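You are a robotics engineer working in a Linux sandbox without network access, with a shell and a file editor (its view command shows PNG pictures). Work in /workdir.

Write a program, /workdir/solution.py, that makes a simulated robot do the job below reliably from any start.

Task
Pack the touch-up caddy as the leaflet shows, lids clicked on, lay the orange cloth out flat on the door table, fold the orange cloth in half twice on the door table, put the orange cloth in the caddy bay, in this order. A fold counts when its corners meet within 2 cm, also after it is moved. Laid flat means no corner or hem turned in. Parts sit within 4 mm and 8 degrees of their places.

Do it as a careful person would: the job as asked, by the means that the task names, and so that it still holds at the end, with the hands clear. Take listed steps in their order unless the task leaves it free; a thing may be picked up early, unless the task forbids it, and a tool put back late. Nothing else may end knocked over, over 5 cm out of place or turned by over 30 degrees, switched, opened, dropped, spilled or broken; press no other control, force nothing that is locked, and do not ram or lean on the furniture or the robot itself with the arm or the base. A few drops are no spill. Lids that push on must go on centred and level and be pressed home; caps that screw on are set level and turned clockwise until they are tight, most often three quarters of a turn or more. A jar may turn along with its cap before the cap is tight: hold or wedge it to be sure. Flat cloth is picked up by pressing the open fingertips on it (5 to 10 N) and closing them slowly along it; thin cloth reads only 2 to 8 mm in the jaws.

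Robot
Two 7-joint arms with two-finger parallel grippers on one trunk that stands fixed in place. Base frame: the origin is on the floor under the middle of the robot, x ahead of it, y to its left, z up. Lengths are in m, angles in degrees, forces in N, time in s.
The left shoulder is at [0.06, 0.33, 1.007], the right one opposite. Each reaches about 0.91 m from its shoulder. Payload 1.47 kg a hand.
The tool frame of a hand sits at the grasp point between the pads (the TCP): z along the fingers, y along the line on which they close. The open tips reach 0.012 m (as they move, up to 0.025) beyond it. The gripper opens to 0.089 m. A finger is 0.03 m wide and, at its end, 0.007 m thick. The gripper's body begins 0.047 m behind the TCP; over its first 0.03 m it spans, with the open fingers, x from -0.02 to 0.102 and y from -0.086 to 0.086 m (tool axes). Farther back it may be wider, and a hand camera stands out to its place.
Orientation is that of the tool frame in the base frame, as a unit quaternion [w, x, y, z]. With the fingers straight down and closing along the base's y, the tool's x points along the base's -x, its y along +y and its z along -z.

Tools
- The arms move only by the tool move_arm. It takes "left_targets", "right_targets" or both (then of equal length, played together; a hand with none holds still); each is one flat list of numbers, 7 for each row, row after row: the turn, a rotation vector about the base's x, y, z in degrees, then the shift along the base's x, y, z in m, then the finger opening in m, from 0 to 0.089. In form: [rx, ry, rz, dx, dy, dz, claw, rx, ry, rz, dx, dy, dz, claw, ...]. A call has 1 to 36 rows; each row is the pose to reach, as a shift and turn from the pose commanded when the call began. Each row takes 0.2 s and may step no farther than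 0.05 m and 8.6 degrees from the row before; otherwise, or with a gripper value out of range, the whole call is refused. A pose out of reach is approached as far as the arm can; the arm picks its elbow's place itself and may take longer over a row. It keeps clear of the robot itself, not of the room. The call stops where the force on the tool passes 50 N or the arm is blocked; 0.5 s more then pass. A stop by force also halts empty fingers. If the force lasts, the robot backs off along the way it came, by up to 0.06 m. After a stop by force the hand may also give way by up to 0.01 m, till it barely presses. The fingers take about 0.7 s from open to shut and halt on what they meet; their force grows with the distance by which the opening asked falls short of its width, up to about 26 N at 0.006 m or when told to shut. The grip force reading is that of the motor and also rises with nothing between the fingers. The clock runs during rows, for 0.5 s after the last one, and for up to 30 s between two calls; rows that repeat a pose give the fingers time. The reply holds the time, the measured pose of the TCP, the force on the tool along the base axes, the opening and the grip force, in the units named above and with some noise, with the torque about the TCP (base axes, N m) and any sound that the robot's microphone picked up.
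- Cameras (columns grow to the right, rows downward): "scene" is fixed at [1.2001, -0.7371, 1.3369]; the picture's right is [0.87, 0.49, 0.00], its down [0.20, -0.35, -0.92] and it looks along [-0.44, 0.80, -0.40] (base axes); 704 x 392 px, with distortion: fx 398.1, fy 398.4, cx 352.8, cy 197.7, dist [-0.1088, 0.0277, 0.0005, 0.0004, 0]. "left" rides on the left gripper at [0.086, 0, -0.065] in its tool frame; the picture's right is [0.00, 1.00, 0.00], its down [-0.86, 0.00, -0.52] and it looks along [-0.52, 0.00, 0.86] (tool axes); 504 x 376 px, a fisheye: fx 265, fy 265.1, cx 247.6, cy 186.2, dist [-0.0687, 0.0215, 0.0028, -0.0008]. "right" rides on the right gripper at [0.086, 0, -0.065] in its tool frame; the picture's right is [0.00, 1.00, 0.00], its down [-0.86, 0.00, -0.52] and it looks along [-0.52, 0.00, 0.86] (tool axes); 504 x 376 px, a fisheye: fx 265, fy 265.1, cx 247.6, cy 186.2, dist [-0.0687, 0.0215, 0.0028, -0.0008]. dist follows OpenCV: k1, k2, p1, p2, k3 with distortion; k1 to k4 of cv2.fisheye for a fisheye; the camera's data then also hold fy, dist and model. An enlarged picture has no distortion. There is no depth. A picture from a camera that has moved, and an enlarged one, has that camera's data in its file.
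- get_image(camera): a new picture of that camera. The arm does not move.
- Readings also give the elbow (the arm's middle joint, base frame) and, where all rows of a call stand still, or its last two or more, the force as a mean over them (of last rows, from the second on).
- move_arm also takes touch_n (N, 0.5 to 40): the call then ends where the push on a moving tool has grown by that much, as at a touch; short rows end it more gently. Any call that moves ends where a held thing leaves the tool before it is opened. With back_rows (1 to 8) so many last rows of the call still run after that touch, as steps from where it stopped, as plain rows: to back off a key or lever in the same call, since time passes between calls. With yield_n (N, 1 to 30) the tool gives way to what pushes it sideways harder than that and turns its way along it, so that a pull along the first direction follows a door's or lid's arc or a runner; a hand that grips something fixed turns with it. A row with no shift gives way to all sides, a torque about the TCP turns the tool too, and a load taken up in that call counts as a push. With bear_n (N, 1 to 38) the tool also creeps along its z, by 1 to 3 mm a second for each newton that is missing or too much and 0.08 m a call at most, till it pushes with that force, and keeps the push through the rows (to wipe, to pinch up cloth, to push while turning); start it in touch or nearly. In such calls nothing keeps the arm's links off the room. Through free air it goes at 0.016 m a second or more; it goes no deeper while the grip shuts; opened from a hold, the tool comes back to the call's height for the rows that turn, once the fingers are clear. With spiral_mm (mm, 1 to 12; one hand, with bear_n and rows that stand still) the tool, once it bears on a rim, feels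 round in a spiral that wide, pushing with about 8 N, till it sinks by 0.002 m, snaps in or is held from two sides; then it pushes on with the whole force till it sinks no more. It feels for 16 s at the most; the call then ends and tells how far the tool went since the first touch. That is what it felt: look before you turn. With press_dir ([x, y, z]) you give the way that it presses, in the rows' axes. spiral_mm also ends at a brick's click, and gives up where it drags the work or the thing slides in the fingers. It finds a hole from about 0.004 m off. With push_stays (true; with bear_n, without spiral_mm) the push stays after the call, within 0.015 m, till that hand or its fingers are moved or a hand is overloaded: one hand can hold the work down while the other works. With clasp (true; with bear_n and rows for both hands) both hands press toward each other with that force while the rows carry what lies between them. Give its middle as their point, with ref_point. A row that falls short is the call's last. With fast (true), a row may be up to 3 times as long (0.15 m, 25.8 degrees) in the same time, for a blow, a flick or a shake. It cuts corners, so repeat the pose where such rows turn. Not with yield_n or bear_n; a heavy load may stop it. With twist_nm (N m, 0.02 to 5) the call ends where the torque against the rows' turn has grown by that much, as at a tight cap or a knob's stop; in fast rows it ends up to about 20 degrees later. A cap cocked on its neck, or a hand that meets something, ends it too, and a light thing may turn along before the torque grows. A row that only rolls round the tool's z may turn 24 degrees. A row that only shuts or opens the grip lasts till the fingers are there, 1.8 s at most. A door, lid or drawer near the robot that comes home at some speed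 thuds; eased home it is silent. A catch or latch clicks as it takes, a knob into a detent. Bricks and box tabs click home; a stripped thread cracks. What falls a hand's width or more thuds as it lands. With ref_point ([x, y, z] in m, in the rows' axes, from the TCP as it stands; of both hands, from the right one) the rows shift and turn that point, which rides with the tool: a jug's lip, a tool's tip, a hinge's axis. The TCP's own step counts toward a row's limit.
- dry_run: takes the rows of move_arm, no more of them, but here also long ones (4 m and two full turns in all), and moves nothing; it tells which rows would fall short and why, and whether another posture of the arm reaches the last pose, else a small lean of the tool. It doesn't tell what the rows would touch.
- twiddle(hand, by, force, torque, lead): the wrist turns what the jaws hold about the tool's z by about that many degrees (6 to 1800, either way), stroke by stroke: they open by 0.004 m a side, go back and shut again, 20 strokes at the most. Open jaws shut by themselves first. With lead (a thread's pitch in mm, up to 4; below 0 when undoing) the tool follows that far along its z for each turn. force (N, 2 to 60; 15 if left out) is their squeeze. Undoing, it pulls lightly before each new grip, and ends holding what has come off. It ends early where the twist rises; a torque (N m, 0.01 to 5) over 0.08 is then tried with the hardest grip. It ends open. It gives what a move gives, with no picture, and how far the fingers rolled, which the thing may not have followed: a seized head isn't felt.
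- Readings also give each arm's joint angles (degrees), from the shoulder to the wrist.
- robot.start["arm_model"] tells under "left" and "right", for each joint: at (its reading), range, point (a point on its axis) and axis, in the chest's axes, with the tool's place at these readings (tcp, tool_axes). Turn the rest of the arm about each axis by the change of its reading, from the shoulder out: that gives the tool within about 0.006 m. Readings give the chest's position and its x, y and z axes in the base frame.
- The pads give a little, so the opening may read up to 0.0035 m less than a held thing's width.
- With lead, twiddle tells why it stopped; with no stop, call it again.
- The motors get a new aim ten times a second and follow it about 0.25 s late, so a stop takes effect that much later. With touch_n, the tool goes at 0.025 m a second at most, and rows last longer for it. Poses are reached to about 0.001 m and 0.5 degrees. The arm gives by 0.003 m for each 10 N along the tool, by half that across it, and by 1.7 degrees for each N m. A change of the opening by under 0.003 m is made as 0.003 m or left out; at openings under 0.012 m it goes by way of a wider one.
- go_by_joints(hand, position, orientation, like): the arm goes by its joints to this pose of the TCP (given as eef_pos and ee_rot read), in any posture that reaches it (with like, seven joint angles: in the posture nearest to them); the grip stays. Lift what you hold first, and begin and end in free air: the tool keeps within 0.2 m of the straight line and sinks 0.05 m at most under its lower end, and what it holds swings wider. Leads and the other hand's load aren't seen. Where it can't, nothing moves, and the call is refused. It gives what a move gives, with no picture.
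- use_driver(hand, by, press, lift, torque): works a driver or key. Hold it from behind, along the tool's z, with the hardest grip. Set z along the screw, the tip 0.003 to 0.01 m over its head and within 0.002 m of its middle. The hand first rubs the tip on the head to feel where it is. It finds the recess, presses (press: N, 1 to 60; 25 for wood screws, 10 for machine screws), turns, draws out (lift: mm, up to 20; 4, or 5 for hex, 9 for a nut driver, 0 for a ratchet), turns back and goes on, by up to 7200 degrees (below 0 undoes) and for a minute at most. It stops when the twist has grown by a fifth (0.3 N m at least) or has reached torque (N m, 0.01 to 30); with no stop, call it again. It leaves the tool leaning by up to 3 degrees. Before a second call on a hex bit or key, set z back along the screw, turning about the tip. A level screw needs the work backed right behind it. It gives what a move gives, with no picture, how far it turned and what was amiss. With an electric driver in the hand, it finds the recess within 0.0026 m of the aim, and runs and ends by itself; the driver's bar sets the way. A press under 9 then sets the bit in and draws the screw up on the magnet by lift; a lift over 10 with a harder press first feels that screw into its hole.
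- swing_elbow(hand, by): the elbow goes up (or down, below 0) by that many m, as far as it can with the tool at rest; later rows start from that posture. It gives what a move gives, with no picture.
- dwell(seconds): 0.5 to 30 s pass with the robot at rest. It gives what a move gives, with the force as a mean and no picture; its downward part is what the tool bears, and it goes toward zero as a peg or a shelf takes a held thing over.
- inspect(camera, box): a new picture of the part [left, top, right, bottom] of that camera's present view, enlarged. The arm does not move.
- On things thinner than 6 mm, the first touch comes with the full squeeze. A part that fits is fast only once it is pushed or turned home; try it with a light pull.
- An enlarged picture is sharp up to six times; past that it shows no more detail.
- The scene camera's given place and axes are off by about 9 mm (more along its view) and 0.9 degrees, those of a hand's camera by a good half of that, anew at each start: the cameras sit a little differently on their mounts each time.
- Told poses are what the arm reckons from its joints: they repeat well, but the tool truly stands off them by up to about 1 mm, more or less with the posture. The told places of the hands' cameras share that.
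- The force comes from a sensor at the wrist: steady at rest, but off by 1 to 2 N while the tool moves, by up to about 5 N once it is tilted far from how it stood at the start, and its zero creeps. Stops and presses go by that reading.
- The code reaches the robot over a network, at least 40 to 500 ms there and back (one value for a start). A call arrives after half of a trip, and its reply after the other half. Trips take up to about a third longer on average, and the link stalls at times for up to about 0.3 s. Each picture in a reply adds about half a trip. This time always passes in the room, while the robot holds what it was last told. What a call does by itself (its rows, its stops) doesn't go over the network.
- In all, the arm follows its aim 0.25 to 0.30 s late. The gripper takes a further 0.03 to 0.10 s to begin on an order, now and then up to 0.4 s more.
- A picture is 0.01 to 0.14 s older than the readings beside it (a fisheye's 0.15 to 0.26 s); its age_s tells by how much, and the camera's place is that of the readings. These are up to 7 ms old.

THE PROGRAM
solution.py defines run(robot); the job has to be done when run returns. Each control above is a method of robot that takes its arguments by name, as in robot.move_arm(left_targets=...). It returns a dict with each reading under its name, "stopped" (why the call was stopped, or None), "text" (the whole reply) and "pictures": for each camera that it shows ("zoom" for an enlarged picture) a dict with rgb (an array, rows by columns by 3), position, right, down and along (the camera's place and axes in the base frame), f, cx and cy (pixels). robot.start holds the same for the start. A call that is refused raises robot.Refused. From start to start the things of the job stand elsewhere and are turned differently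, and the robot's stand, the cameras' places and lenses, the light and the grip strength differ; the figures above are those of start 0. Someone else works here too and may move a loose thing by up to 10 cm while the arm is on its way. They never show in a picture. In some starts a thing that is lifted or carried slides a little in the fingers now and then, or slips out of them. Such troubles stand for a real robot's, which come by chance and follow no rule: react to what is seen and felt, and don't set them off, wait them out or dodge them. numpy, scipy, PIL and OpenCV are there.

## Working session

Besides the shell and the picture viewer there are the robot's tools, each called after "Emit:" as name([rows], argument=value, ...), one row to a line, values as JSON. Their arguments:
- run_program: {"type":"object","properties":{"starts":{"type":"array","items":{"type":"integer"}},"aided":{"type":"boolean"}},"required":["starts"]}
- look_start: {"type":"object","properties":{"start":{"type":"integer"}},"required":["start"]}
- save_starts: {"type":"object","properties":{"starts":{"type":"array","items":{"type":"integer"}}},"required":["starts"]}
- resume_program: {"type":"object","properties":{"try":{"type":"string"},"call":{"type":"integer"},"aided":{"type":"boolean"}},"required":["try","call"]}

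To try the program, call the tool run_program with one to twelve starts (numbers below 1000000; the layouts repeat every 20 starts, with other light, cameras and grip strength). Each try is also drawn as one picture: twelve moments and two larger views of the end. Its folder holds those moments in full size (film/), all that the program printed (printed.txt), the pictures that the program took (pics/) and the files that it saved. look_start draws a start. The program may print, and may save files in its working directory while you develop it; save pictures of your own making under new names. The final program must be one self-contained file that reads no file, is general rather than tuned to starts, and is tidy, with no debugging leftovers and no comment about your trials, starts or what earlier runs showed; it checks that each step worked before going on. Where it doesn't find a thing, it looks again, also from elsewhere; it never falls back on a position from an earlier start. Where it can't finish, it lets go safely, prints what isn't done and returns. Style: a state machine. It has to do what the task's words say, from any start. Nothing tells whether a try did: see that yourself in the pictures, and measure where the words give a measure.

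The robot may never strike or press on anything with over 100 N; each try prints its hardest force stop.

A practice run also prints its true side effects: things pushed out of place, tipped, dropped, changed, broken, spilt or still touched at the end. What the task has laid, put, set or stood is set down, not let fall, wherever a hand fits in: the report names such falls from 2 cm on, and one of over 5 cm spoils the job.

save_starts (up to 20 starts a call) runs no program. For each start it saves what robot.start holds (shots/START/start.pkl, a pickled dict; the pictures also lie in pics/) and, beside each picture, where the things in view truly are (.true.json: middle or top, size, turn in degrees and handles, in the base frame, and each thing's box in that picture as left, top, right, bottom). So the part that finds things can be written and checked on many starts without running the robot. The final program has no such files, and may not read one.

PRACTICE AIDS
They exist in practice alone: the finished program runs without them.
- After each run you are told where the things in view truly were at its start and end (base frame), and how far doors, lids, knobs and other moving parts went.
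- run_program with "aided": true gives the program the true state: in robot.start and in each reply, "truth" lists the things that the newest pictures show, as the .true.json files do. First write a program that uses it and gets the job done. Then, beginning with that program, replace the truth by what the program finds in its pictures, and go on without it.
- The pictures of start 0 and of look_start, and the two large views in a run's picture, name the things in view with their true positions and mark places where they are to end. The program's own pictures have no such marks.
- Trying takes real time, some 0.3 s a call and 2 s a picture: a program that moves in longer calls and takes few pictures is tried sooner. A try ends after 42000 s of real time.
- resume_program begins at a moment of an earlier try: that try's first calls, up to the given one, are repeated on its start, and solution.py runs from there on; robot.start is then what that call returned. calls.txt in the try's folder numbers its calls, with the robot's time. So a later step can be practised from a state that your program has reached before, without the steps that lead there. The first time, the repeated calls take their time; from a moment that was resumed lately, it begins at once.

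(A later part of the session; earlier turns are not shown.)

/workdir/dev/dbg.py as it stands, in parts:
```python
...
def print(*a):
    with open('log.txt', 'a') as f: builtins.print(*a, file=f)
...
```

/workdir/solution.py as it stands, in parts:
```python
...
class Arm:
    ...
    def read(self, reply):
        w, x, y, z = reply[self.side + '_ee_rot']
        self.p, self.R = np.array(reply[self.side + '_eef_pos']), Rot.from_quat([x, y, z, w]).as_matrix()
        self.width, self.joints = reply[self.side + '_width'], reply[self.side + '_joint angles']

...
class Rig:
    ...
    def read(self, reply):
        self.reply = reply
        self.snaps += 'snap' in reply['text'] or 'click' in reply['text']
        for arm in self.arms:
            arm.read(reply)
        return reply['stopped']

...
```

```bash
cd /workdir; ls -la solution.py; wc -l solution.py; grep -c "#dbg" solution.py
```

```text
-rw-r--r-- 1 agent agent 110462 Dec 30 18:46 solution.py
2038 solution.py
0
```

```bash
cd /workdir; cp solution.py tmp/final_043.py; cp -r src src_043; python -c "import ast;ast.parse(open('solution.py').read());print('ok')"
```

```text
ok
```

Emit:
run_program(starts=[1001,1004,1006,1009,1010,1011,1012,1013,1015,1016,1017,1019])

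```text
start 1001: the program ran to its end; ended at 545 s after 298 calls; force stops 0; side effects: none; picture: runs/043_start1001/film.png
truly, at the start (base frame, m): white touch-up jar middle [0.47, 0.748, 0.906], turned 90.0 degrees; white wax stick middle [0.59, 0.68, 0.892], turned 90.0 degrees; sage touch-up jar middle [0.47, 0.612, 0.906], turned 90.0 degrees; sage wax stick middle [0.62, 0.719, 0.892], turned -92.0 degrees; walnut touch-up jar middle [0.47, 0.68, 0.906], turned 90.0 degrees; walnut wax stick middle [0.59, 0.612, 0.892], turned 90.0 degrees; stain marker middle [0.5, 0.646, 0.921], turned 90.0 degrees; jar lid middle [0.53, 0.612, 0.891], turned 90.0 degrees; jar lid middle [0.53, 0.68, 0.891], turned 90.0 degrees; jar lid middle [0.53, 0.748, 0.891], turned 90.0 degrees; orange cloth middle [0.627, 0.357, 0.899], its own corners [[0.664, 0.319, 0.881], [0.697, 0.411, 0.881], [0.625, 0.418, 0.924], [0.555, 0.288, 0.892]], 20% lying open; door table top [0.7, 0.5, 0.88], turned 90.0 degrees; caddy bay top [0.531, 0.68, 0.885], turned 90.0 degrees; leaflet middle [0.534, 0.081, 1.013], turned 87.0 degrees; teal t-shirt middle [0.556, -0.252, 0.918], its own corners (two of the hem, then the upper outer ends) [[0.637, -0.264, 0.882], [0.548, -0.279, 0.881], [0.537, -0.152, 0.881], [0.61, -0.328, 0.882]], the middle of its top edge [0.468, -0.192, 0.882], 16% lying open
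truly, at the end (base frame, m): white touch-up jar middle [0.654, 0.609, 0.906], turned 95.0 degrees; white wax stick middle [0.701, 0.61, 0.905], turned 90.0 degrees; sage touch-up jar middle [0.656, 0.679, 0.906], turned 90.0 degrees; sage wax stick middle [0.7, 0.679, 0.905], turned -90.0 degrees; walnut touch-up jar middle [0.656, 0.751, 0.906], turned 105.0 degrees; walnut wax stick middle [0.7, 0.751, 0.905], turned 89.0 degrees; stain marker middle [0.656, 0.715, 0.921], turned 90.0 degrees; jar lid middle [0.654, 0.609, 0.927], turned 166.0 degrees; jar lid middle [0.656, 0.679, 0.927], turned 75.0 degrees; jar lid middle [0.656, 0.751, 0.927], turned 45.0 degrees; orange cloth middle [0.535, 0.684, 0.888], its own corners [[0.611, 0.611, 0.89], [0.606, 0.61, 0.886], [0.606, 0.607, 0.889], [0.609, 0.609, 0.89]], 27% lying open; door table top [0.7, 0.5, 0.88], turned 90.0 degrees; caddy bay top [0.531, 0.68, 0.885], turned 90.0 degrees; leaflet middle [0.537, 0.08, 1.013], turned 87.0 degrees; teal t-shirt middle [0.556, -0.252, 0.918], its own corners (two of the hem, then the upper outer ends) [[0.637, -0.264, 0.882], [0.548, -0.279, 0.881], [0.537, -0.152, 0.881], [0.61, -0.328, 0.882]], the middle of its top edge [0.468, -0.192, 0.882], 16% lying open
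0 s: get ready
12 s: find caddy
26 s: survey parts
29 s: check rack
34 s: choose part
34 s: take part
43 s: seat part
51 s: check rack
54 s: choose part
54 s: take part
62 s: seat part
72 s: check rack
74 s: choose part
74 s: take part
82 s: seat part
102 s: check rack
106 s: choose part
106 s: take part
114 s: seat part
125 s: check rack
127 s: choose part
127 s: take part
135 s: seat part
149 s: check rack
151 s: choose part
151 s: take part
160 s: seat part
170 s: check rack
172 s: choose part
172 s: take part
181 s: seat part
189 s: press lid
194 s: check rack
196 s: choose part
196 s: take part
205 s: seat part
213 s: press lid
218 s: check rack
220 s: choose part
220 s: take part
229 s: seat part
242 s: press lid
254 s: check rack
256 s: choose part
256 s: take part
264 s: seat part
273 s: check rack
275 s: choose part
275 s: note place
280 s: find heap
307 s: find heap
310 s: park
310 s: check
313 s: slide
330 s: check
331 s: look at cloth
337 s: lay anew
360 s: look at cloth
363 s: lay from both hands
383 s: look at cloth
386 s: lay from both hands
410 s: look at cloth
413 s: brush corners
424 s: look at cloth
425 s: fold first
452 s: check first fold
456 s: fold second
485 s: check second fold
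490 s: find bay
494 s: take folded
508 s: stow
522 s: check bay
526 s: bring back
526 s: check
531 s: slide
542 s: check
544 s: withdraw
All done.

start 1004: the program ran to its end; ended at 832 s after 354 calls; force stops 0; side effects: none; picture: runs/043_start1004/film.png
truly, at the start (base frame, m): white touch-up jar middle [0.47, 0.748, 0.906], turned 90.0 degrees; white wax stick middle [0.59, 0.68, 0.892], turned 90.0 degrees; sage touch-up jar middle [0.47, 0.612, 0.906], turned 90.0 degrees; sage wax stick middle [0.613, 0.806, 0.887], turned -2.0 degrees; walnut touch-up jar middle [0.47, 0.68, 0.906], turned 90.0 degrees; walnut wax stick middle [0.59, 0.612, 0.892], turned 90.0 degrees; stain marker middle [0.5, 0.646, 0.921], turned 90.0 degrees; jar lid middle [0.53, 0.612, 0.891], turned 90.0 degrees; jar lid middle [0.53, 0.68, 0.891], turned 90.0 degrees; jar lid middle [0.53, 0.748, 0.891], turned 90.0 degrees; orange cloth middle [0.735, 0.378, 0.9], its own corners [[0.754, 0.342, 0.881], [0.822, 0.417, 0.881], [0.772, 0.451, 0.926], [0.63, 0.272, 0.881]], 28% lying open; door table top [0.7, 0.5, 0.88], turned 90.0 degrees; caddy bay top [0.53, 0.68, 0.885], turned 90.0 degrees; leaflet middle [0.508, 0.084, 1.013], turned 92.0 degrees; teal t-shirt middle [0.556, -0.252, 0.918], its own corners (two of the hem, then the upper outer ends) [[0.637, -0.264, 0.882], [0.548, -0.279, 0.881], [0.537, -0.152, 0.881], [0.61, -0.327, 0.882]], the middle of its top edge [0.468, -0.192, 0.882], 16% lying open
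truly, at the end (base frame, m): white touch-up jar middle [0.655, 0.611, 0.906], turned 91.0 degrees; white wax stick middle [0.701, 0.611, 0.905], turned 90.0 degrees; sage touch-up jar middle [0.655, 0.681, 0.906], turned 105.0 degrees; sage wax stick middle [0.7, 0.68, 0.905], turned -90.0 degrees; walnut touch-up jar middle [0.655, 0.75, 0.906], turned 105.0 degrees; walnut wax stick middle [0.701, 0.751, 0.905], turned 90.0 degrees; stain marker middle [0.655, 0.715, 0.921], turned 90.0 degrees; jar lid middle [0.655, 0.611, 0.927], turned 165.0 degrees; jar lid middle [0.655, 0.681, 0.927], turned -179.0 degrees; jar lid middle [0.655, 0.75, 0.927], turned 45.0 degrees; orange cloth middle [0.536, 0.687, 0.888], its own corners [[0.609, 0.612, 0.89], [0.612, 0.616, 0.886], [0.617, 0.622, 0.886], [0.609, 0.617, 0.89]], 27% lying open; door table top [0.7, 0.5, 0.88], turned 90.0 degrees; caddy bay top [0.531, 0.68, 0.885], turned 90.0 degrees; leaflet middle [0.519, 0.077, 1.013], turned 89.0 degrees; teal t-shirt middle [0.556, -0.252, 0.918], its own corners (two of the hem, then the upper outer ends) [[0.637, -0.264, 0.882], [0.548, -0.279, 0.881], [0.537, -0.152, 0.881], [0.61, -0.327, 0.882]], the middle of its top edge [0.468, -0.192, 0.882], 16% lying open
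0 s: get ready
11 s: find caddy
29 s: survey parts
32 s: check rack
38 s: choose part
38 s: take part
47 s: seat part
56 s: check rack
59 s: choose part
59 s: take part
71 s: seat part
80 s: check rack
82 s: choose part
82 s: take part
93 s: seat part
111 s: check rack
115 s: choose part
115 s: take part
126 s: seat part
138 s: check rack
141 s: choose part
141 s: take part
153 s: seat part
173 s: check rack
176 s: choose part
176 s: take part
187 s: seat part
199 s: check rack
202 s: choose part
202 s: take part
213 s: seat part
224 s: press lid
231 s: check rack
233 s: choose part
233 s: take part
244 s: seat part
254 s: press lid
261 s: check rack
263 s: choose part
263 s: take part
275 s: seat part
290 s: press lid
297 s: check rack
300 s: choose part
300 s: take part
310 s: seat part
322 s: check rack
324 s: choose part
324 s: note place
330 s: find heap
362 s: find heap
366 s: park
366 s: check
371 s: slide
389 s: check
391 s: look at cloth
398 s: lay anew
423 s: look at cloth
426 s: lay anew
451 s: look at cloth
455 s: lay from both hands
481 s: look at cloth
484 s: lay anew
510 s: look at cloth
513 s: lay from both hands
537 s: look at cloth
542 s: lay from both hands
569 s: look at cloth
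573 s: lay from both hands
597 s: look at cloth
600 s: lay from both hands
627 s: look at cloth
631 s: lay from both hands
659 s: look at cloth
662 s: lay from both hands
690 s: look at cloth
696 s: fold first
725 s: check first fold
728 s: fold second
761 s: check second fold
770 s: find bay
775 s: take folded
790 s: stow
805 s: check bay
810 s: bring back
810 s: check
816 s: slide
828 s: check
830 s: withdraw
All done.

start 1006: the program ran to its end; ended at 913 s after 468 calls; force stops 0; side effects: none; picture: runs/043_start1006/film.png
truly, at the start (base frame, m): white touch-up jar middle [0.47, 0.748, 0.906], turned 90.0 degrees; white wax stick middle [0.59, 0.68, 0.892], turned 90.0 degrees; sage touch-up jar middle [0.47, 0.612, 0.906], turned 90.0 degrees; sage wax stick middle [0.596, 0.738, 0.892], turned 16.0 degrees; walnut touch-up jar middle [0.47, 0.68, 0.906], turned 90.0 degrees; walnut wax stick middle [0.59, 0.612, 0.892], turned 90.0 degrees; stain marker middle [0.5, 0.646, 0.921], turned 90.0 degrees; jar lid middle [0.53, 0.612, 0.891], turned 90.0 degrees; jar lid middle [0.53, 0.68, 0.891], turned 90.0 degrees; jar lid middle [0.53, 0.748, 0.891], turned 90.0 degrees; orange cloth middle [0.634, 0.336, 0.903], its own corners [[0.667, 0.314, 0.881], [0.719, 0.392, 0.886], [0.654, 0.388, 0.92], [0.568, 0.206, 0.922]], 23% lying open; door table top [0.7, 0.5, 0.88], turned 90.0 degrees; caddy bay top [0.531, 0.68, 0.885], turned 90.0 degrees; leaflet middle [0.498, 0.08, 1.013], turned 93.0 degrees; teal t-shirt middle [0.556, -0.252, 0.918], its own corners (two of the hem, then the upper outer ends) [[0.637, -0.264, 0.882], [0.548, -0.279, 0.881], [0.537, -0.152, 0.881], [0.61, -0.328, 0.882]], the middle of its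 top edge [0.468, -0.192, 0.882], 16% lying open; touch-up caddy middle [0.57, 0.68, 0.892], turned 90.0 degrees
truly, at the end (base frame, m): white touch-up jar middle [0.656, 0.611, 0.906], turned 105.0 degrees; white wax stick middle [0.701, 0.611, 0.905], turned 90.0 degrees; sage touch-up jar middle [0.656, 0.681, 0.906], turned 110.0 degrees; sage wax stick middle [0.7, 0.681, 0.905], turned 91.0 degrees; walnut touch-up jar middle [0.656, 0.751, 0.906], turned 113.0 degrees; walnut wax stick middle [0.7, 0.751, 0.905], turned 90.0 degrees; stain marker middle [0.655, 0.715, 0.921], turned 105.0 degrees; jar lid middle [0.656, 0.611, 0.927], turned 165.0 degrees; jar lid middle [0.656, 0.681, 0.927], turned 104.0 degrees; jar lid middle [0.656, 0.751, 0.927], turned 46.0 degrees; orange cloth middle [0.536, 0.685, 0.888], its own corners [[0.618, 0.617, 0.886], [0.607, 0.611, 0.886], [0.613, 0.611, 0.886], [0.606, 0.61, 0.887]], 27% lying open; door table top [0.7, 0.5, 0.88], turned 90.0 degrees; caddy bay top [0.531, 0.68, 0.885], turned 90.0 degrees; leaflet middle [0.506, 0.081, 1.013], turned 92.0 degrees; teal t-shirt middle [0.556, -0.252, 0.918], its own corners (two of the hem, then the upper outer ends) [[0.637, -0.264, 0.882], [0.548, -0.279, 0.881], [0.537, -0.152, 0.881], [0.61, -0.328, 0.882]], the middle of its top edge [0.468, -0.192, 0.882], 16% lying open
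0 s: get ready
11 s: find caddy
28 s: survey parts
31 s: check rack
36 s: choose part
36 s: take part
45 s: seat part
64 s: check rack
66 s: choose part
66 s: take part
74 s: seat part
98 s: check rack
102 s: choose part
102 s: take part
112 s: seat part
121 s: check rack
125 s: choose part
125 s: take part
136 s: seat part
148 s: check rack
150 s: choose part
150 s: take part
160 s: seat part
179 s: check rack
182 s: choose part
182 s: take part
192 s: seat part
204 s: check rack
206 s: choose part
206 s: take part
218 s: seat part
227 s: press lid
233 s: check rack
235 s: choose part
235 s: take part
245 s: seat part
254 s: press lid
266 s: check rack
268 s: choose part
268 s: take part
279 s: seat part
282 s: put down
284 s: survey parts
288 s: examine
297 s: check rack
301 s: choose part
301 s: take part
312 s: seat part
361 s: put down
370 s: survey parts
373 s: examine
382 s: check rack
387 s: choose part
387 s: take part
396 s: seat part
447 s: put down
475 s: survey parts
479 s: examine
488 s: check rack
492 s: choose part
511 s: survey parts
514 s: examine
523 s: check rack
527 s: choose part
527 s: take part
538 s: seat part
548 s: press lid
554 s: check rack
556 s: choose part
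556 s: take part
566 s: seat part
578 s: check rack
581 s: choose part
581 s: note place
586 s: find heap
612 s: find heap
616 s: park
616 s: check
619 s: slide
639 s: check
641 s: look at cloth
647 s: lay anew
675 s: look at cloth
680 s: lay from both hands
704 s: look at cloth
707 s: lay from both hands
732 s: look at cloth
735 s: lay from both hands
758 s: look at cloth
762 s: lay from both hands
788 s: look at cloth
791 s: fold first
814 s: check first fold
817 s: fold second
848 s: check second fold
854 s: find bay
859 s: take folded
874 s: stow
888 s: check bay
893 s: bring back
893 s: check
898 s: slide
910 s: check
911 s: withdraw
All done.

start 1009: the program ran to its end; ended at 684 s after 340 calls; force stops 0; side effects: none; picture: runs/043_start1009/film.png
truly, at the start (base frame, m): white touch-up jar middle [0.47, 0.648, 0.906], turned 90.0 degrees; white wax stick middle [0.59, 0.58, 0.892], turned 90.0 degrees; sage touch-up jar middle [0.47, 0.512, 0.906], turned 90.0 degrees; sage wax stick middle [0.59, 0.648, 0.892], turned 90.0 degrees; walnut touch-up jar middle [0.47, 0.58, 0.906], turned 90.0 degrees; walnut wax stick middle [0.59, 0.512, 0.892], turned 90.0 degrees; stain marker middle [0.5, 0.546, 0.921], turned 90.0 degrees; jar lid middle [0.53, 0.512, 0.891], turned 90.0 degrees; jar lid middle [0.53, 0.58, 0.891], turned 90.0 degrees; jar lid middle [0.53, 0.648, 0.891], turned 90.0 degrees; orange cloth middle [0.695, 0.285, 0.899], its own corners [[0.718, 0.25, 0.881], [0.773, 0.33, 0.889], [0.709, 0.373, 0.901], [0.618, 0.168, 0.908]], 32% lying open; door table top [0.7, 0.4, 0.88], turned 90.0 degrees; caddy bay top [0.531, 0.58, 0.885], turned 90.0 degrees; leaflet middle [0.537, -0.016, 1.013], turned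 92.0 degrees; touch-up caddy middle [0.57, 0.58, 0.892], turned 90.0 degrees
truly, at the end (base frame, m): white touch-up jar middle [0.656, 0.511, 0.906], turned 105.0 degrees; white wax stick middle [0.7, 0.511, 0.905], turned 90.0 degrees; sage touch-up jar middle [0.656, 0.581, 0.906], turned 91.0 degrees; sage wax stick middle [0.701, 0.58, 0.905], turned 90.0 degrees; walnut touch-up jar middle [0.655, 0.651, 0.906], turned 104.0 degrees; walnut wax stick middle [0.701, 0.651, 0.905], turned 90.0 degrees; stain marker middle [0.656, 0.616, 0.921], turned 91.0 degrees; jar lid middle [0.656, 0.511, 0.927], turned 166.0 degrees; jar lid middle [0.656, 0.581, 0.927], turned 75.0 degrees; jar lid middle [0.655, 0.651, 0.927], turned 45.0 degrees; orange cloth middle [0.535, 0.586, 0.888], its own corners [[0.612, 0.515, 0.886], [0.606, 0.512, 0.886], [0.61, 0.509, 0.889], [0.608, 0.512, 0.894]], 27% lying open; door table top [0.7, 0.4, 0.88], turned 90.0 degrees; caddy bay top [0.531, 0.58, 0.885], turned 90.0 degrees; leaflet middle [0.541, -0.016, 1.013], turned 92.0 degrees; teal t-shirt middle [0.556, -0.352, 0.918], its own corners (two of the hem, then the upper outer ends) [[0.637, -0.364, 0.882], [0.548, -0.379, 0.881], [0.537, -0.252, 0.881], [0.61, -0.428, 0.882]], the middle of its top edge [0.468, -0.292, 0.882], 16% lying open
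0 s: get ready
12 s: find caddy
27 s: survey parts
30 s: check rack
35 s: choose part
35 s: take part
43 s: seat part
66 s: check rack
68 s: choose part
68 s: take part
78 s: seat part
100 s: check rack
103 s: choose part
103 s: take part
112 s: seat part
125 s: check rack
128 s: choose part
128 s: take part
138 s: seat part
148 s: check rack
150 s: choose part
150 s: take part
160 s: seat part
177 s: check rack
179 s: choose part
179 s: take part
189 s: seat part
201 s: check rack
203 s: choose part
203 s: take part
214 s: seat part
223 s: press lid
229 s: check rack
231 s: choose part
231 s: take part
240 s: seat part
249 s: press lid
255 s: check rack
256 s: choose part
256 s: take part
266 s: seat part
275 s: press lid
280 s: check rack
282 s: choose part
282 s: take part
290 s: seat part
300 s: check rack
302 s: choose part
302 s: note place
307 s: find heap
335 s: find heap
340 s: park
340 s: check
343 s: slide
362 s: check
363 s: look at cloth
370 s: lay anew
394 s: look at cloth
396 s: lay anew
419 s: look at cloth
422 s: lay from both hands
444 s: look at cloth
447 s: lay from both hands
470 s: look at cloth
472 s: lay from both hands
499 s: look at cloth
502 s: lay from both hands
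528 s: look at cloth
537 s: brush corners
555 s: look at cloth
557 s: fold first
587 s: check first fold
590 s: fold second
621 s: check second fold
626 s: find bay
630 s: take folded
644 s: stow
658 s: check bay
665 s: bring back
665 s: check
669 s: slide
680 s: check
682 s: withdraw
All done.

start 1010: the program ran to its end; ended at 1385 s after 539 calls; force stops 0; side effects: none; picture: runs/043_start1010/film.png
truly, at the start (base frame, m): white touch-up jar middle [0.47, 0.748, 0.906], turned 90.0 degrees; white wax stick middle [0.59, 0.68, 0.892], turned 90.0 degrees; sage touch-up jar middle [0.47, 0.612, 0.906], turned 90.0 degrees; sage wax stick middle [0.614, 0.751, 0.892], turned 78.0 degrees; walnut touch-up jar middle [0.47, 0.68, 0.906], turned 90.0 degrees; walnut wax stick middle [0.59, 0.612, 0.892], turned 90.0 degrees; stain marker middle [0.5, 0.646, 0.921], turned 90.0 degrees; jar lid middle [0.53, 0.612, 0.891], turned 90.0 degrees; jar lid middle [0.53, 0.68, 0.891], turned 90.0 degrees; jar lid middle [0.53, 0.748, 0.891], turned 90.0 degrees; orange cloth middle [0.749, 0.396, 0.901], its own corners [[0.771, 0.347, 0.881], [0.839, 0.421, 0.883], [0.783, 0.464, 0.916], [0.658, 0.288, 0.881]], 28% lying open; door table top [0.7, 0.5, 0.88], turned 90.0 degrees; caddy bay top [0.531, 0.68, 0.885], turned 90.0 degrees; leaflet middle [0.485, 0.072, 1.013], turned 89.0 degrees; teal t-shirt middle [0.556, -0.252, 0.918], its own corners (two of the hem, then the upper outer ends) [[0.637, -0.264, 0.882], [0.548, -0.279, 0.881], [0.537, -0.152, 0.881], [0.61, -0.328, 0.882]], the middle of its top edge [0.468, -0.192, 0.882], 16% lying open
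truly, at the end (base frame, m): white touch-up jar middle [0.656, 0.61, 0.906], turned 105.0 degrees; white wax stick middle [0.7, 0.61, 0.905], turned 90.0 degrees; sage touch-up jar middle [0.656, 0.679, 0.906], turned 91.0 degrees; sage wax stick middle [0.7, 0.681, 0.905], turned 90.0 degrees; walnut touch-up jar middle [0.655, 0.751, 0.906], turned 104.0 degrees; walnut wax stick middle [0.7, 0.75, 0.905], turned 90.0 degrees; stain marker middle [0.656, 0.716, 0.921], turned 91.0 degrees; jar lid middle [0.656, 0.61, 0.927], turned 166.0 degrees; jar lid middle [0.656, 0.679, 0.927], turned -180.0 degrees; jar lid middle [0.655, 0.751, 0.927], turned 46.0 degrees; orange cloth middle [0.534, 0.685, 0.888], its own corners [[0.608, 0.613, 0.886], [0.604, 0.608, 0.891], [0.61, 0.605, 0.892], [0.605, 0.621, 0.898]], 27% lying open; door table top [0.7, 0.5, 0.88], turned 90.0 degrees; caddy bay top [0.531, 0.68, 0.885], turned 90.0 degrees; leaflet middle [0.491, 0.069, 1.013], turned 88.0 degrees; teal t-shirt middle [0.556, -0.252, 0.918], its own corners (two of the hem, then the upper outer ends) [[0.637, -0.264, 0.882], [0.548, -0.279, 0.881], [0.537, -0.152, 0.881], [0.61, -0.328, 0.882]], the middle of its top edge [0.468, -0.192, 0.882], 16% lying open
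 s: seat part
70 s: check rack
72 s: choose part
72 s: take part
83 s: seat part
94 s: check rack
98 s: choose part
98 s: take part
113 s: survey parts
117 s: examine
128 s: check rack
133 s: choose part
133 s: take part
143 s: seat part
162 s: check rack
165 s: choose part
165 s: take part
176 s: seat part
189 s: check rack
191 s: choose part
191 s: take part
202 s: seat part
214 s: check rack
217 s: choose part
217 s: take part
229 s: seat part
242 s: check rack
245 s: choose part
245 s: take part
257 s: seat part
267 s: press lid
273 s: check rack
276 s: choose part
276 s: take part
287 s: seat part
298 s: press lid
305 s: check rack
307 s: choose part
307 s: take part
319 s: seat part
330 s: press lid
337 s: check rack
339 s: choose part
339 s: take part
349 s: seat part
360 s: check rack
362 s: choose part
362 s: note place
368 s: find heap
372 s: park
372 s: check
376 s: slide
398 s: check
400 s: look at cloth
407 s: lay anew
431 s: look at cloth
434 s: lay anew
460 s: look at cloth
464 s: lay from both hands
490 s: look at cloth
493 s: lay from both hands
518 s: look at cloth
521 s: brush corners
535 s: look at cloth
538 s: lay anew
562 s: look at cloth
566 s: lay anew
590 s: look at cloth
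593 s: lay anew
619 s: look at cloth
623 s: lay anew
647 s: look at cloth
650 s: lay from both hands
676 s: look at cloth
679 s: lay anew
706 s: look at cloth
708 s: lay from both hands
735 s: look at cloth
738 s: lay from both hands
766 s: look at cloth
769 s: fold first
800 s: check first fold
803 s: look at cloth
806 s: lay from both hands
833 s: look at cloth
837 s: lay from both hands
864 s: look at cloth
868 s: lay anew
894 s: look at cloth
898 s: lay from both hands
923 s: look at cloth
926 s: lay from both hands
953 s: look at cloth
956 s: lay from both hands
982 s: look at cloth
986 s: lay from both hands
1011 s: look at cloth
1014 s: lay from both hands
1039 s: look at cloth
1043 s: lay from both hands
1069 s: look at cloth
1072 s: lay from both hands
1100 s: look at cloth
1105 s: lay from both hands
1132 s: look at cloth
1135 s: lay from both hands
1163 s: look at cloth
1168 s: lay from both hands
1195 s: look at cloth
1200 s: brush corners
1208 s: look at cloth
1210 s: lay from both hands
1237 s: look at cloth
1244 s: fold first
1274 s: check first fold
1277 s: fold second
1311 s: check second fold
1320 s: find bay
1325 s: take folded
1341 s: stow
1356 s: check bay
1362 s: bring back
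1362 s: check
1367 s: slide
1380 s: check
1383 s: withdraw
All done.

start 1011: the program ran to its end; ended at 1700 s after 709 calls; force stops 0; side effects: none; picture: runs/043_start1011/film.png
truly, at the start (base frame, m): white touch-up jar middle [0.47, 0.648, 0.906], turned 90.0 degrees; white wax stick middle [0.59, 0.58, 0.892], turned 90.0 degrees; sage touch-up jar middle [0.47, 0.512, 0.906], turned 90.0 degrees; sage wax stick middle [0.62, 0.718, 0.887], turned 151.0 degrees; walnut touch-up jar middle [0.47, 0.58, 0.906], turned 90.0 degrees; walnut wax stick middle [0.59, 0.512, 0.892], turned 90.0 degrees; stain marker middle [0.5, 0.546, 0.921], turned 90.0 degrees; jar lid middle [0.53, 0.512, 0.891], turned 90.0 degrees; jar lid middle [0.53, 0.58, 0.891], turned 90.0 degrees; jar lid middle [0.53, 0.648, 0.891], turned 90.0 degrees; orange cloth middle [0.691, 0.31, 0.901], its own corners [[0.721, 0.27, 0.881], [0.77, 0.352, 0.881], [0.7, 0.385, 0.92], [0.613, 0.186, 0.88]], 31% lying open; door table top [0.7, 0.4, 0.88], turned 90.0 degrees; caddy bay top [0.53, 0.58, 0.885], turned 90.0 degrees; leaflet middle [0.538, -0.017, 1.013], turned 83.0 degrees
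truly, at the end (base frame, m): white touch-up jar middle [0.654, 0.509, 0.906], turned 92.0 degrees; white wax stick middle [0.699, 0.511, 0.905], turned 90.0 degrees; sage touch-up jar middle [0.654, 0.58, 0.906], turned 105.0 degrees; sage wax stick middle [0.699, 0.58, 0.905], turned -90.0 degrees; walnut touch-up jar middle [0.655, 0.651, 0.906], turned 105.0 degrees; walnut wax stick middle [0.7, 0.651, 0.905], turned 90.0 degrees; stain marker middle [0.655, 0.615, 0.921], turned 90.0 degrees; jar lid middle [0.654, 0.509, 0.927], turned 165.0 degrees; jar lid middle [0.654, 0.58, 0.927], turned 75.0 degrees; jar lid middle [0.655, 0.651, 0.927], turned 45.0 degrees; orange cloth middle [0.529, 0.582, 0.888], its own corners [[0.599, 0.504, 0.894], [0.588, 0.504, 0.888], [0.597, 0.504, 0.888], [0.604, 0.507, 0.886]], 26% lying open; door table top [0.7, 0.4, 0.88], turned 90.0 degrees; caddy bay top [0.53, 0.58, 0.885], turned 90.0 degrees; leaflet middle [0.541, -0.019, 1.013], turned 82.0 degrees; teal t-shirt middle [0.556, -0.352, 0.918], its own corners (two of the hem, then the upper outer ends) [[0.637, -0.364, 0.882], [0.548, -0.379, 0.881], [0.537, -0.252, 0.881], [0.61, -0.427, 0.882]], the middle of its top edge [0.468, -0.292, 0.882], 16% lying open

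289 s: press lid
294 s: check rack
296 s: choose part
296 s: take part
305 s: seat part
316 s: check rack
318 s: choose part
318 s: note place
323 s: find heap
352 s: find heap
356 s: park
356 s: check
359 s: slide
379 s: check
381 s: look at cloth
389 s: lay anew
413 s: look at cloth
418 s: lay from both hands
441 s: look at cloth
445 s: lay from both hands
469 s: look at cloth
474 s: lay from both hands
500 s: look at cloth
505 s: lay from both hands
528 s: look at cloth
532 s: lay from both hands
556 s: look at cloth
560 s: lay from both hands
586 s: look at cloth
589 s: fold first
618 s: check first fold
621 s: look at cloth
623 s: lay from both hands
648 s: look at cloth
653 s: lay from both hands
680 s: look at cloth
683 s: lay anew
706 s: look at cloth
709 s: lay from both hands
733 s: look at cloth
738 s: lay from both hands
763 s: look at cloth
766 s: lay from both hands
790 s: look at cloth
793 s: brush corners
805 s: look at cloth
808 s: lay from both hands
833 s: look at cloth
838 s: fold first
867 s: check first fold
870 s: fold second
902 s: check second fold
910 s: look at cloth
912 s: lay anew
926 s: look at cloth
929 s: lay anew
953 s: look at cloth
956 s: lay from both hands
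979 s: look at cloth
982 s: lay from both hands
1008 s: look at cloth
1012 s: lay from both hands
1036 s: look at cloth
1038 s: lay from both hands
1052 s: look at cloth
1056 s: lay from both hands
1082 s: look at cloth
1085 s: lay from both hands
1109 s: look at cloth
1116 s: lay from both hands
1140 s: look at cloth
1143 s: brush corners
1161 s: look at cloth
1164 s: lay from both hands
1189 s: look at cloth
1192 s: brush corners
1216 s: look at cloth
1220 s: lay from both hands
1245 s: look at cloth
1248 s: lay anew
1272 s: look at cloth
1275 s: lay from both hands
1298 s: look at cloth
1300 s: lay from both hands
1324 s: look at cloth
1328 s: lay from both hands
1354 s: look at cloth
1358 s: lay from both hands
1382 s: look at cloth
1390 s: lay from both hands
1417 s: look at cloth
1420 s: lay from both hands
1447 s: look at cloth
1454 s: brush corners
1466 s: look at cloth
1471 s: lay from both hands
1496 s: look at cloth
1501 s: lay from both hands
1527 s: look at cloth
1533 s: lay from both hands
1559 s: look at cloth
1570 s: fold first
1601 s: check first fold
1605 s: fold second
1636 s: check second fold
1642 s: find bay
1646 s: take folded
1661 s: stow
1674 s: check bay
1680 s: bring back
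1680 s: check
1685 s: slide
1696 s: check
1698 s: withdraw
All done.

start 1012: the program ran to its end; ended at 1097 s after 508 calls; force stops 0; side effects: none; picture: runs/043_start1012/film.png
truly, at the start (base frame, m): white touch-up jar middle [0.47, 0.698, 0.906], turned 90.0 degrees; white wax stick middle [0.59, 0.63, 0.892], turned 90.0 degrees; sage touch-up jar middle [0.47, 0.562, 0.906], turned 90.0 degrees; sage wax stick middle [0.633, 0.76, 0.887], turned 171.0 degrees; walnut touch-up jar middle [0.47, 0.63, 0.906], turned 90.0 degrees; walnut wax stick middle [0.59, 0.562, 0.892], turned 90.0 degrees; stain marker middle [0.5, 0.596, 0.921], turned 90.0 degrees; jar lid middle [0.53, 0.562, 0.891], turned 90.0 degrees; jar lid middle [0.53, 0.63, 0.891], turned 90.0 degrees; jar lid middle [0.53, 0.698, 0.891], turned 90.0 degrees; orange cloth middle [0.669, 0.291, 0.901], its own corners [[0.701, 0.267, 0.881], [0.743, 0.343, 0.894], [0.68, 0.358, 0.923], [0.612, 0.194, 0.936]], 26% lying open; door table top [0.7, 0.45, 0.88], turned 90.0 degrees; caddy bay top [0.53, 0.63, 0.885], turned 90.0 degrees; leaflet middle [0.543, 0.024, 1.013], turned 89.0 degrees; teal t-shirt middle [0.556, -0.302, 0.918], its own corners (two of the hem, then the upper outer ends) [[0.637, -0.314, 0.882], [0.548, -0.329, 0.881], [0.537, -0.202, 0.881], [0.61, -0.377, 0.882]], the middle of its top edge [0.468, -0.242, 0.882], 16% lying open
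truly, at the end (base frame, m): white touch-up jar middle [0.655, 0.561, 0.906], turned 91.0 degrees; white wax stick middle [0.7, 0.56, 0.905], turned 90.0 degrees; sage touch-up jar middle [0.654, 0.631, 0.906], turned 90.0 degrees; sage wax stick middle [0.701, 0.631, 0.905], turned 90.0 degrees; walnut touch-up jar middle [0.654, 0.701, 0.906], turned 110.0 degrees; walnut wax stick middle [0.701, 0.701, 0.905], turned 90.0 degrees; stain marker middle [0.655, 0.666, 0.921], turned 91.0 degrees; jar lid middle [0.655, 0.561, 0.927], turned 165.0 degrees; jar lid middle [0.654, 0.631, 0.927], turned 75.0 degrees; jar lid middle [0.654, 0.701, 0.927], turned 45.0 degrees; orange cloth middle [0.533, 0.637, 0.888], its own corners [[0.608, 0.562, 0.889], [0.605, 0.563, 0.886], [0.602, 0.561, 0.886], [0.605, 0.561, 0.889]], 26% lying open; door table top [0.7, 0.45, 0.88], turned 90.0 degrees; caddy bay top [0.53, 0.63, 0.885], turned 90.0 degrees; leaflet middle [0.544, 0.027, 1.013], turned 90.0 degrees; teal t-shirt middle [0.556, -0.302, 0.918], its own corners (two of the hem, then the upper outer ends) [[0.637, -0.314, 0.882], [0.548, -0.329, 0.881], [0.537, -0.202, 0.881], [0.61, -0.377, 0.882]], the middle of its top edge [0.468, -0.242, 0.882], 16% lying open
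0 s: get ready
12 s: find caddy
27 s: survey parts
30 s: check rack
35 s: choose part
35 s: take part
44 s: seat part
52 s: check rack
54 s: choose part
54 s: take part
64 s: seat part
114 s: check rack
116 s: choose part
116 s: take part
125 s: seat part
134 s: check rack
137 s: choose part
137 s: take part
147 s: seat part
159 s: check rack
161 s: choose part
161 s: take part
170 s: seat part
182 s: check rack
184 s: choose part
184 s: take part
194 s: seat part
205 s: check rack
207 s: choose part
207 s: take part
215 s: seat part
226 s: press lid
232 s: check rack
234 s: choose part
234 s: take part
244 s: seat part
253 s: press lid
259 s: check rack
261 s: choose part
261 s: take part
270 s: seat part
273 s: put down
280 s: survey parts
286 s: examine
294 s: check rack
299 s: choose part
299 s: take part
307 s: seat part
317 s: press lid
323 s: check rack
325 s: choose part
325 s: take part
333 s: seat part
343 s: check rack
345 s: choose part
345 s: note place
350 s: find heap
377 s: find heap
381 s: park
381 s: check
384 s: slide
401 s: check
402 s: look at cloth
408 s: lay anew
432 s: look at cloth
436 s: lay anew
460 s: look at cloth
462 s: lay from both hands
486 s: look at cloth
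490 s: lay from both hands
514 s: look at cloth
517 s: brush corners
535 s: look at cloth
537 s: lay from both hands
562 s: look at cloth
565 s: lay from both hands
591 s: look at cloth
594 s: fold first
620 s: check first fold
622 s: look at cloth
625 s: lay from both hands
651 s: look at cloth
655 s: lay from both hands
678 s: look at cloth
682 s: lay from both hands
696 s: look at cloth
700 s: lay from both hands
722 s: look at cloth
724 s: lay anew
748 s: look at cloth
751 s: lay anew
773 s: look at cloth
776 s: lay from both hands
798 s: look at cloth
800 s: lay from both hands
823 s: look at cloth
826 s: brush corners
834 s: look at cloth
836 s: lay from both hands
860 s: look at cloth
863 s: lay from both hands
888 s: look at cloth
891 s: lay from both hands
916 s: look at cloth
920 s: brush corners
932 s: look at cloth
935 s: lay from both hands
959 s: look at cloth
964 s: fold first
989 s: check first fold
992 s: fold second
1022 s: check second fold
1030 s: find bay
1034 s: take folded
1048 s: stow
1063 s: check bay
1068 s: bring back
1068 s: check
1072 s: slide
1084 s: check
1085 s: slide
1094 s: check
1096 s: withdraw
All done.

start 1013: the program ran to its end; ended at 748 s after 323 calls; force stops 0; side effects: none; picture: runs/043_start1013/film.png
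truly, at the start (base frame, m): white touch-up jar middle [0.47, 0.748, 0.906], turned 90.0 degrees; white wax stick middle [0.59, 0.68, 0.892], turned 90.0 degrees; sage touch-up jar middle [0.47, 0.612, 0.906], turned 90.0 degrees; sage wax stick middle [0.59, 0.748, 0.892], turned 90.0 degrees; walnut touch-up jar middle [0.47, 0.68, 0.906], turned 90.0 degrees; walnut wax stick middle [0.59, 0.612, 0.892], turned 90.0 degrees; stain marker middle [0.5, 0.646, 0.921], turned 90.0 degrees; jar lid middle [0.53, 0.612, 0.891], turned 90.0 degrees; jar lid middle [0.53, 0.68, 0.891], turned 90.0 degrees; jar lid middle [0.53, 0.748, 0.891], turned 90.0 degrees; orange cloth middle [0.705, 0.364, 0.902], its own corners [[0.716, 0.342, 0.881], [0.762, 0.437, 0.905], [0.718, 0.442, 0.922], [0.633, 0.257, 0.881]], 28% lying open; door table top [0.7, 0.5, 0.88], turned 90.0 degrees; caddy bay top [0.531, 0.68, 0.885], turned 90.0 degrees; leaflet middle [0.485, 0.074, 1.013], turned 91.0 degrees; teal t-shirt middle [0.556, -0.252, 0.918], its own corners (two of the hem, then the upper outer ends) [[0.637, -0.264, 0.882], [0.548, -0.279, 0.881], [0.537, -0.152, 0.881], [0.61, -0.328, 0.882]], the middle of its top edge [0.468, -0.192, 0.882], 16% lying open; touch-up caddy middle [0.57, 0.68, 0.892], turned 90.0 degrees
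truly, at the end (base frame, m): white touch-up jar middle [0.655, 0.61, 0.906], turned 91.0 degrees; white wax stick middle [0.7, 0.61, 0.905], turned 90.0 degrees; sage touch-up jar middle [0.655, 0.679, 0.906], turned 90.0 degrees; sage wax stick middle [0.7, 0.68, 0.905], turned 90.0 degrees; walnut touch-up jar middle [0.654, 0.749, 0.906], turned 105.0 degrees; walnut wax stick middle [0.699, 0.75, 0.905], turned 90.0 degrees; stain marker middle [0.655, 0.716, 0.921], turned 90.0 degrees; jar lid middle [0.655, 0.61, 0.927], turned 165.0 degrees; jar lid middle [0.655, 0.679, 0.927], turned 60.0 degrees; jar lid middle [0.654, 0.749, 0.927], turned 45.0 degrees; orange cloth middle [0.535, 0.684, 0.888], its own corners [[0.61, 0.607, 0.887], [0.61, 0.611, 0.888], [0.613, 0.617, 0.886], [0.61, 0.608, 0.886]], 27% lying open; door table top [0.7, 0.5, 0.88], turned 90.0 degrees; caddy bay top [0.531, 0.68, 0.885], turned 90.0 degrees; leaflet middle [0.487, 0.072, 1.013], turned 89.0 degrees; teal t-shirt middle [0.556, -0.252, 0.918], its own corners (two of the hem, then the upper outer ends) [[0.637, -0.264, 0.882], [0.548, -0.279, 0.881], [0.537, -0.152, 0.881], [0.61, -0.328, 0.882]], the middle of its top edge [0.468, -0.192, 0.882], 16% lying open
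0 s: get ready
13 s: find caddy
31 s: survey parts
35 s: check rack
40 s: choose part
40 s: take part
51 s: seat part
60 s: check rack
63 s: choose part
63 s: take part
75 s: seat part
84 s: check rack
88 s: choose part
88 s: take part
99 s: seat part
109 s: check rack
113 s: choose part
113 s: take part
125 s: seat part
137 s: check rack
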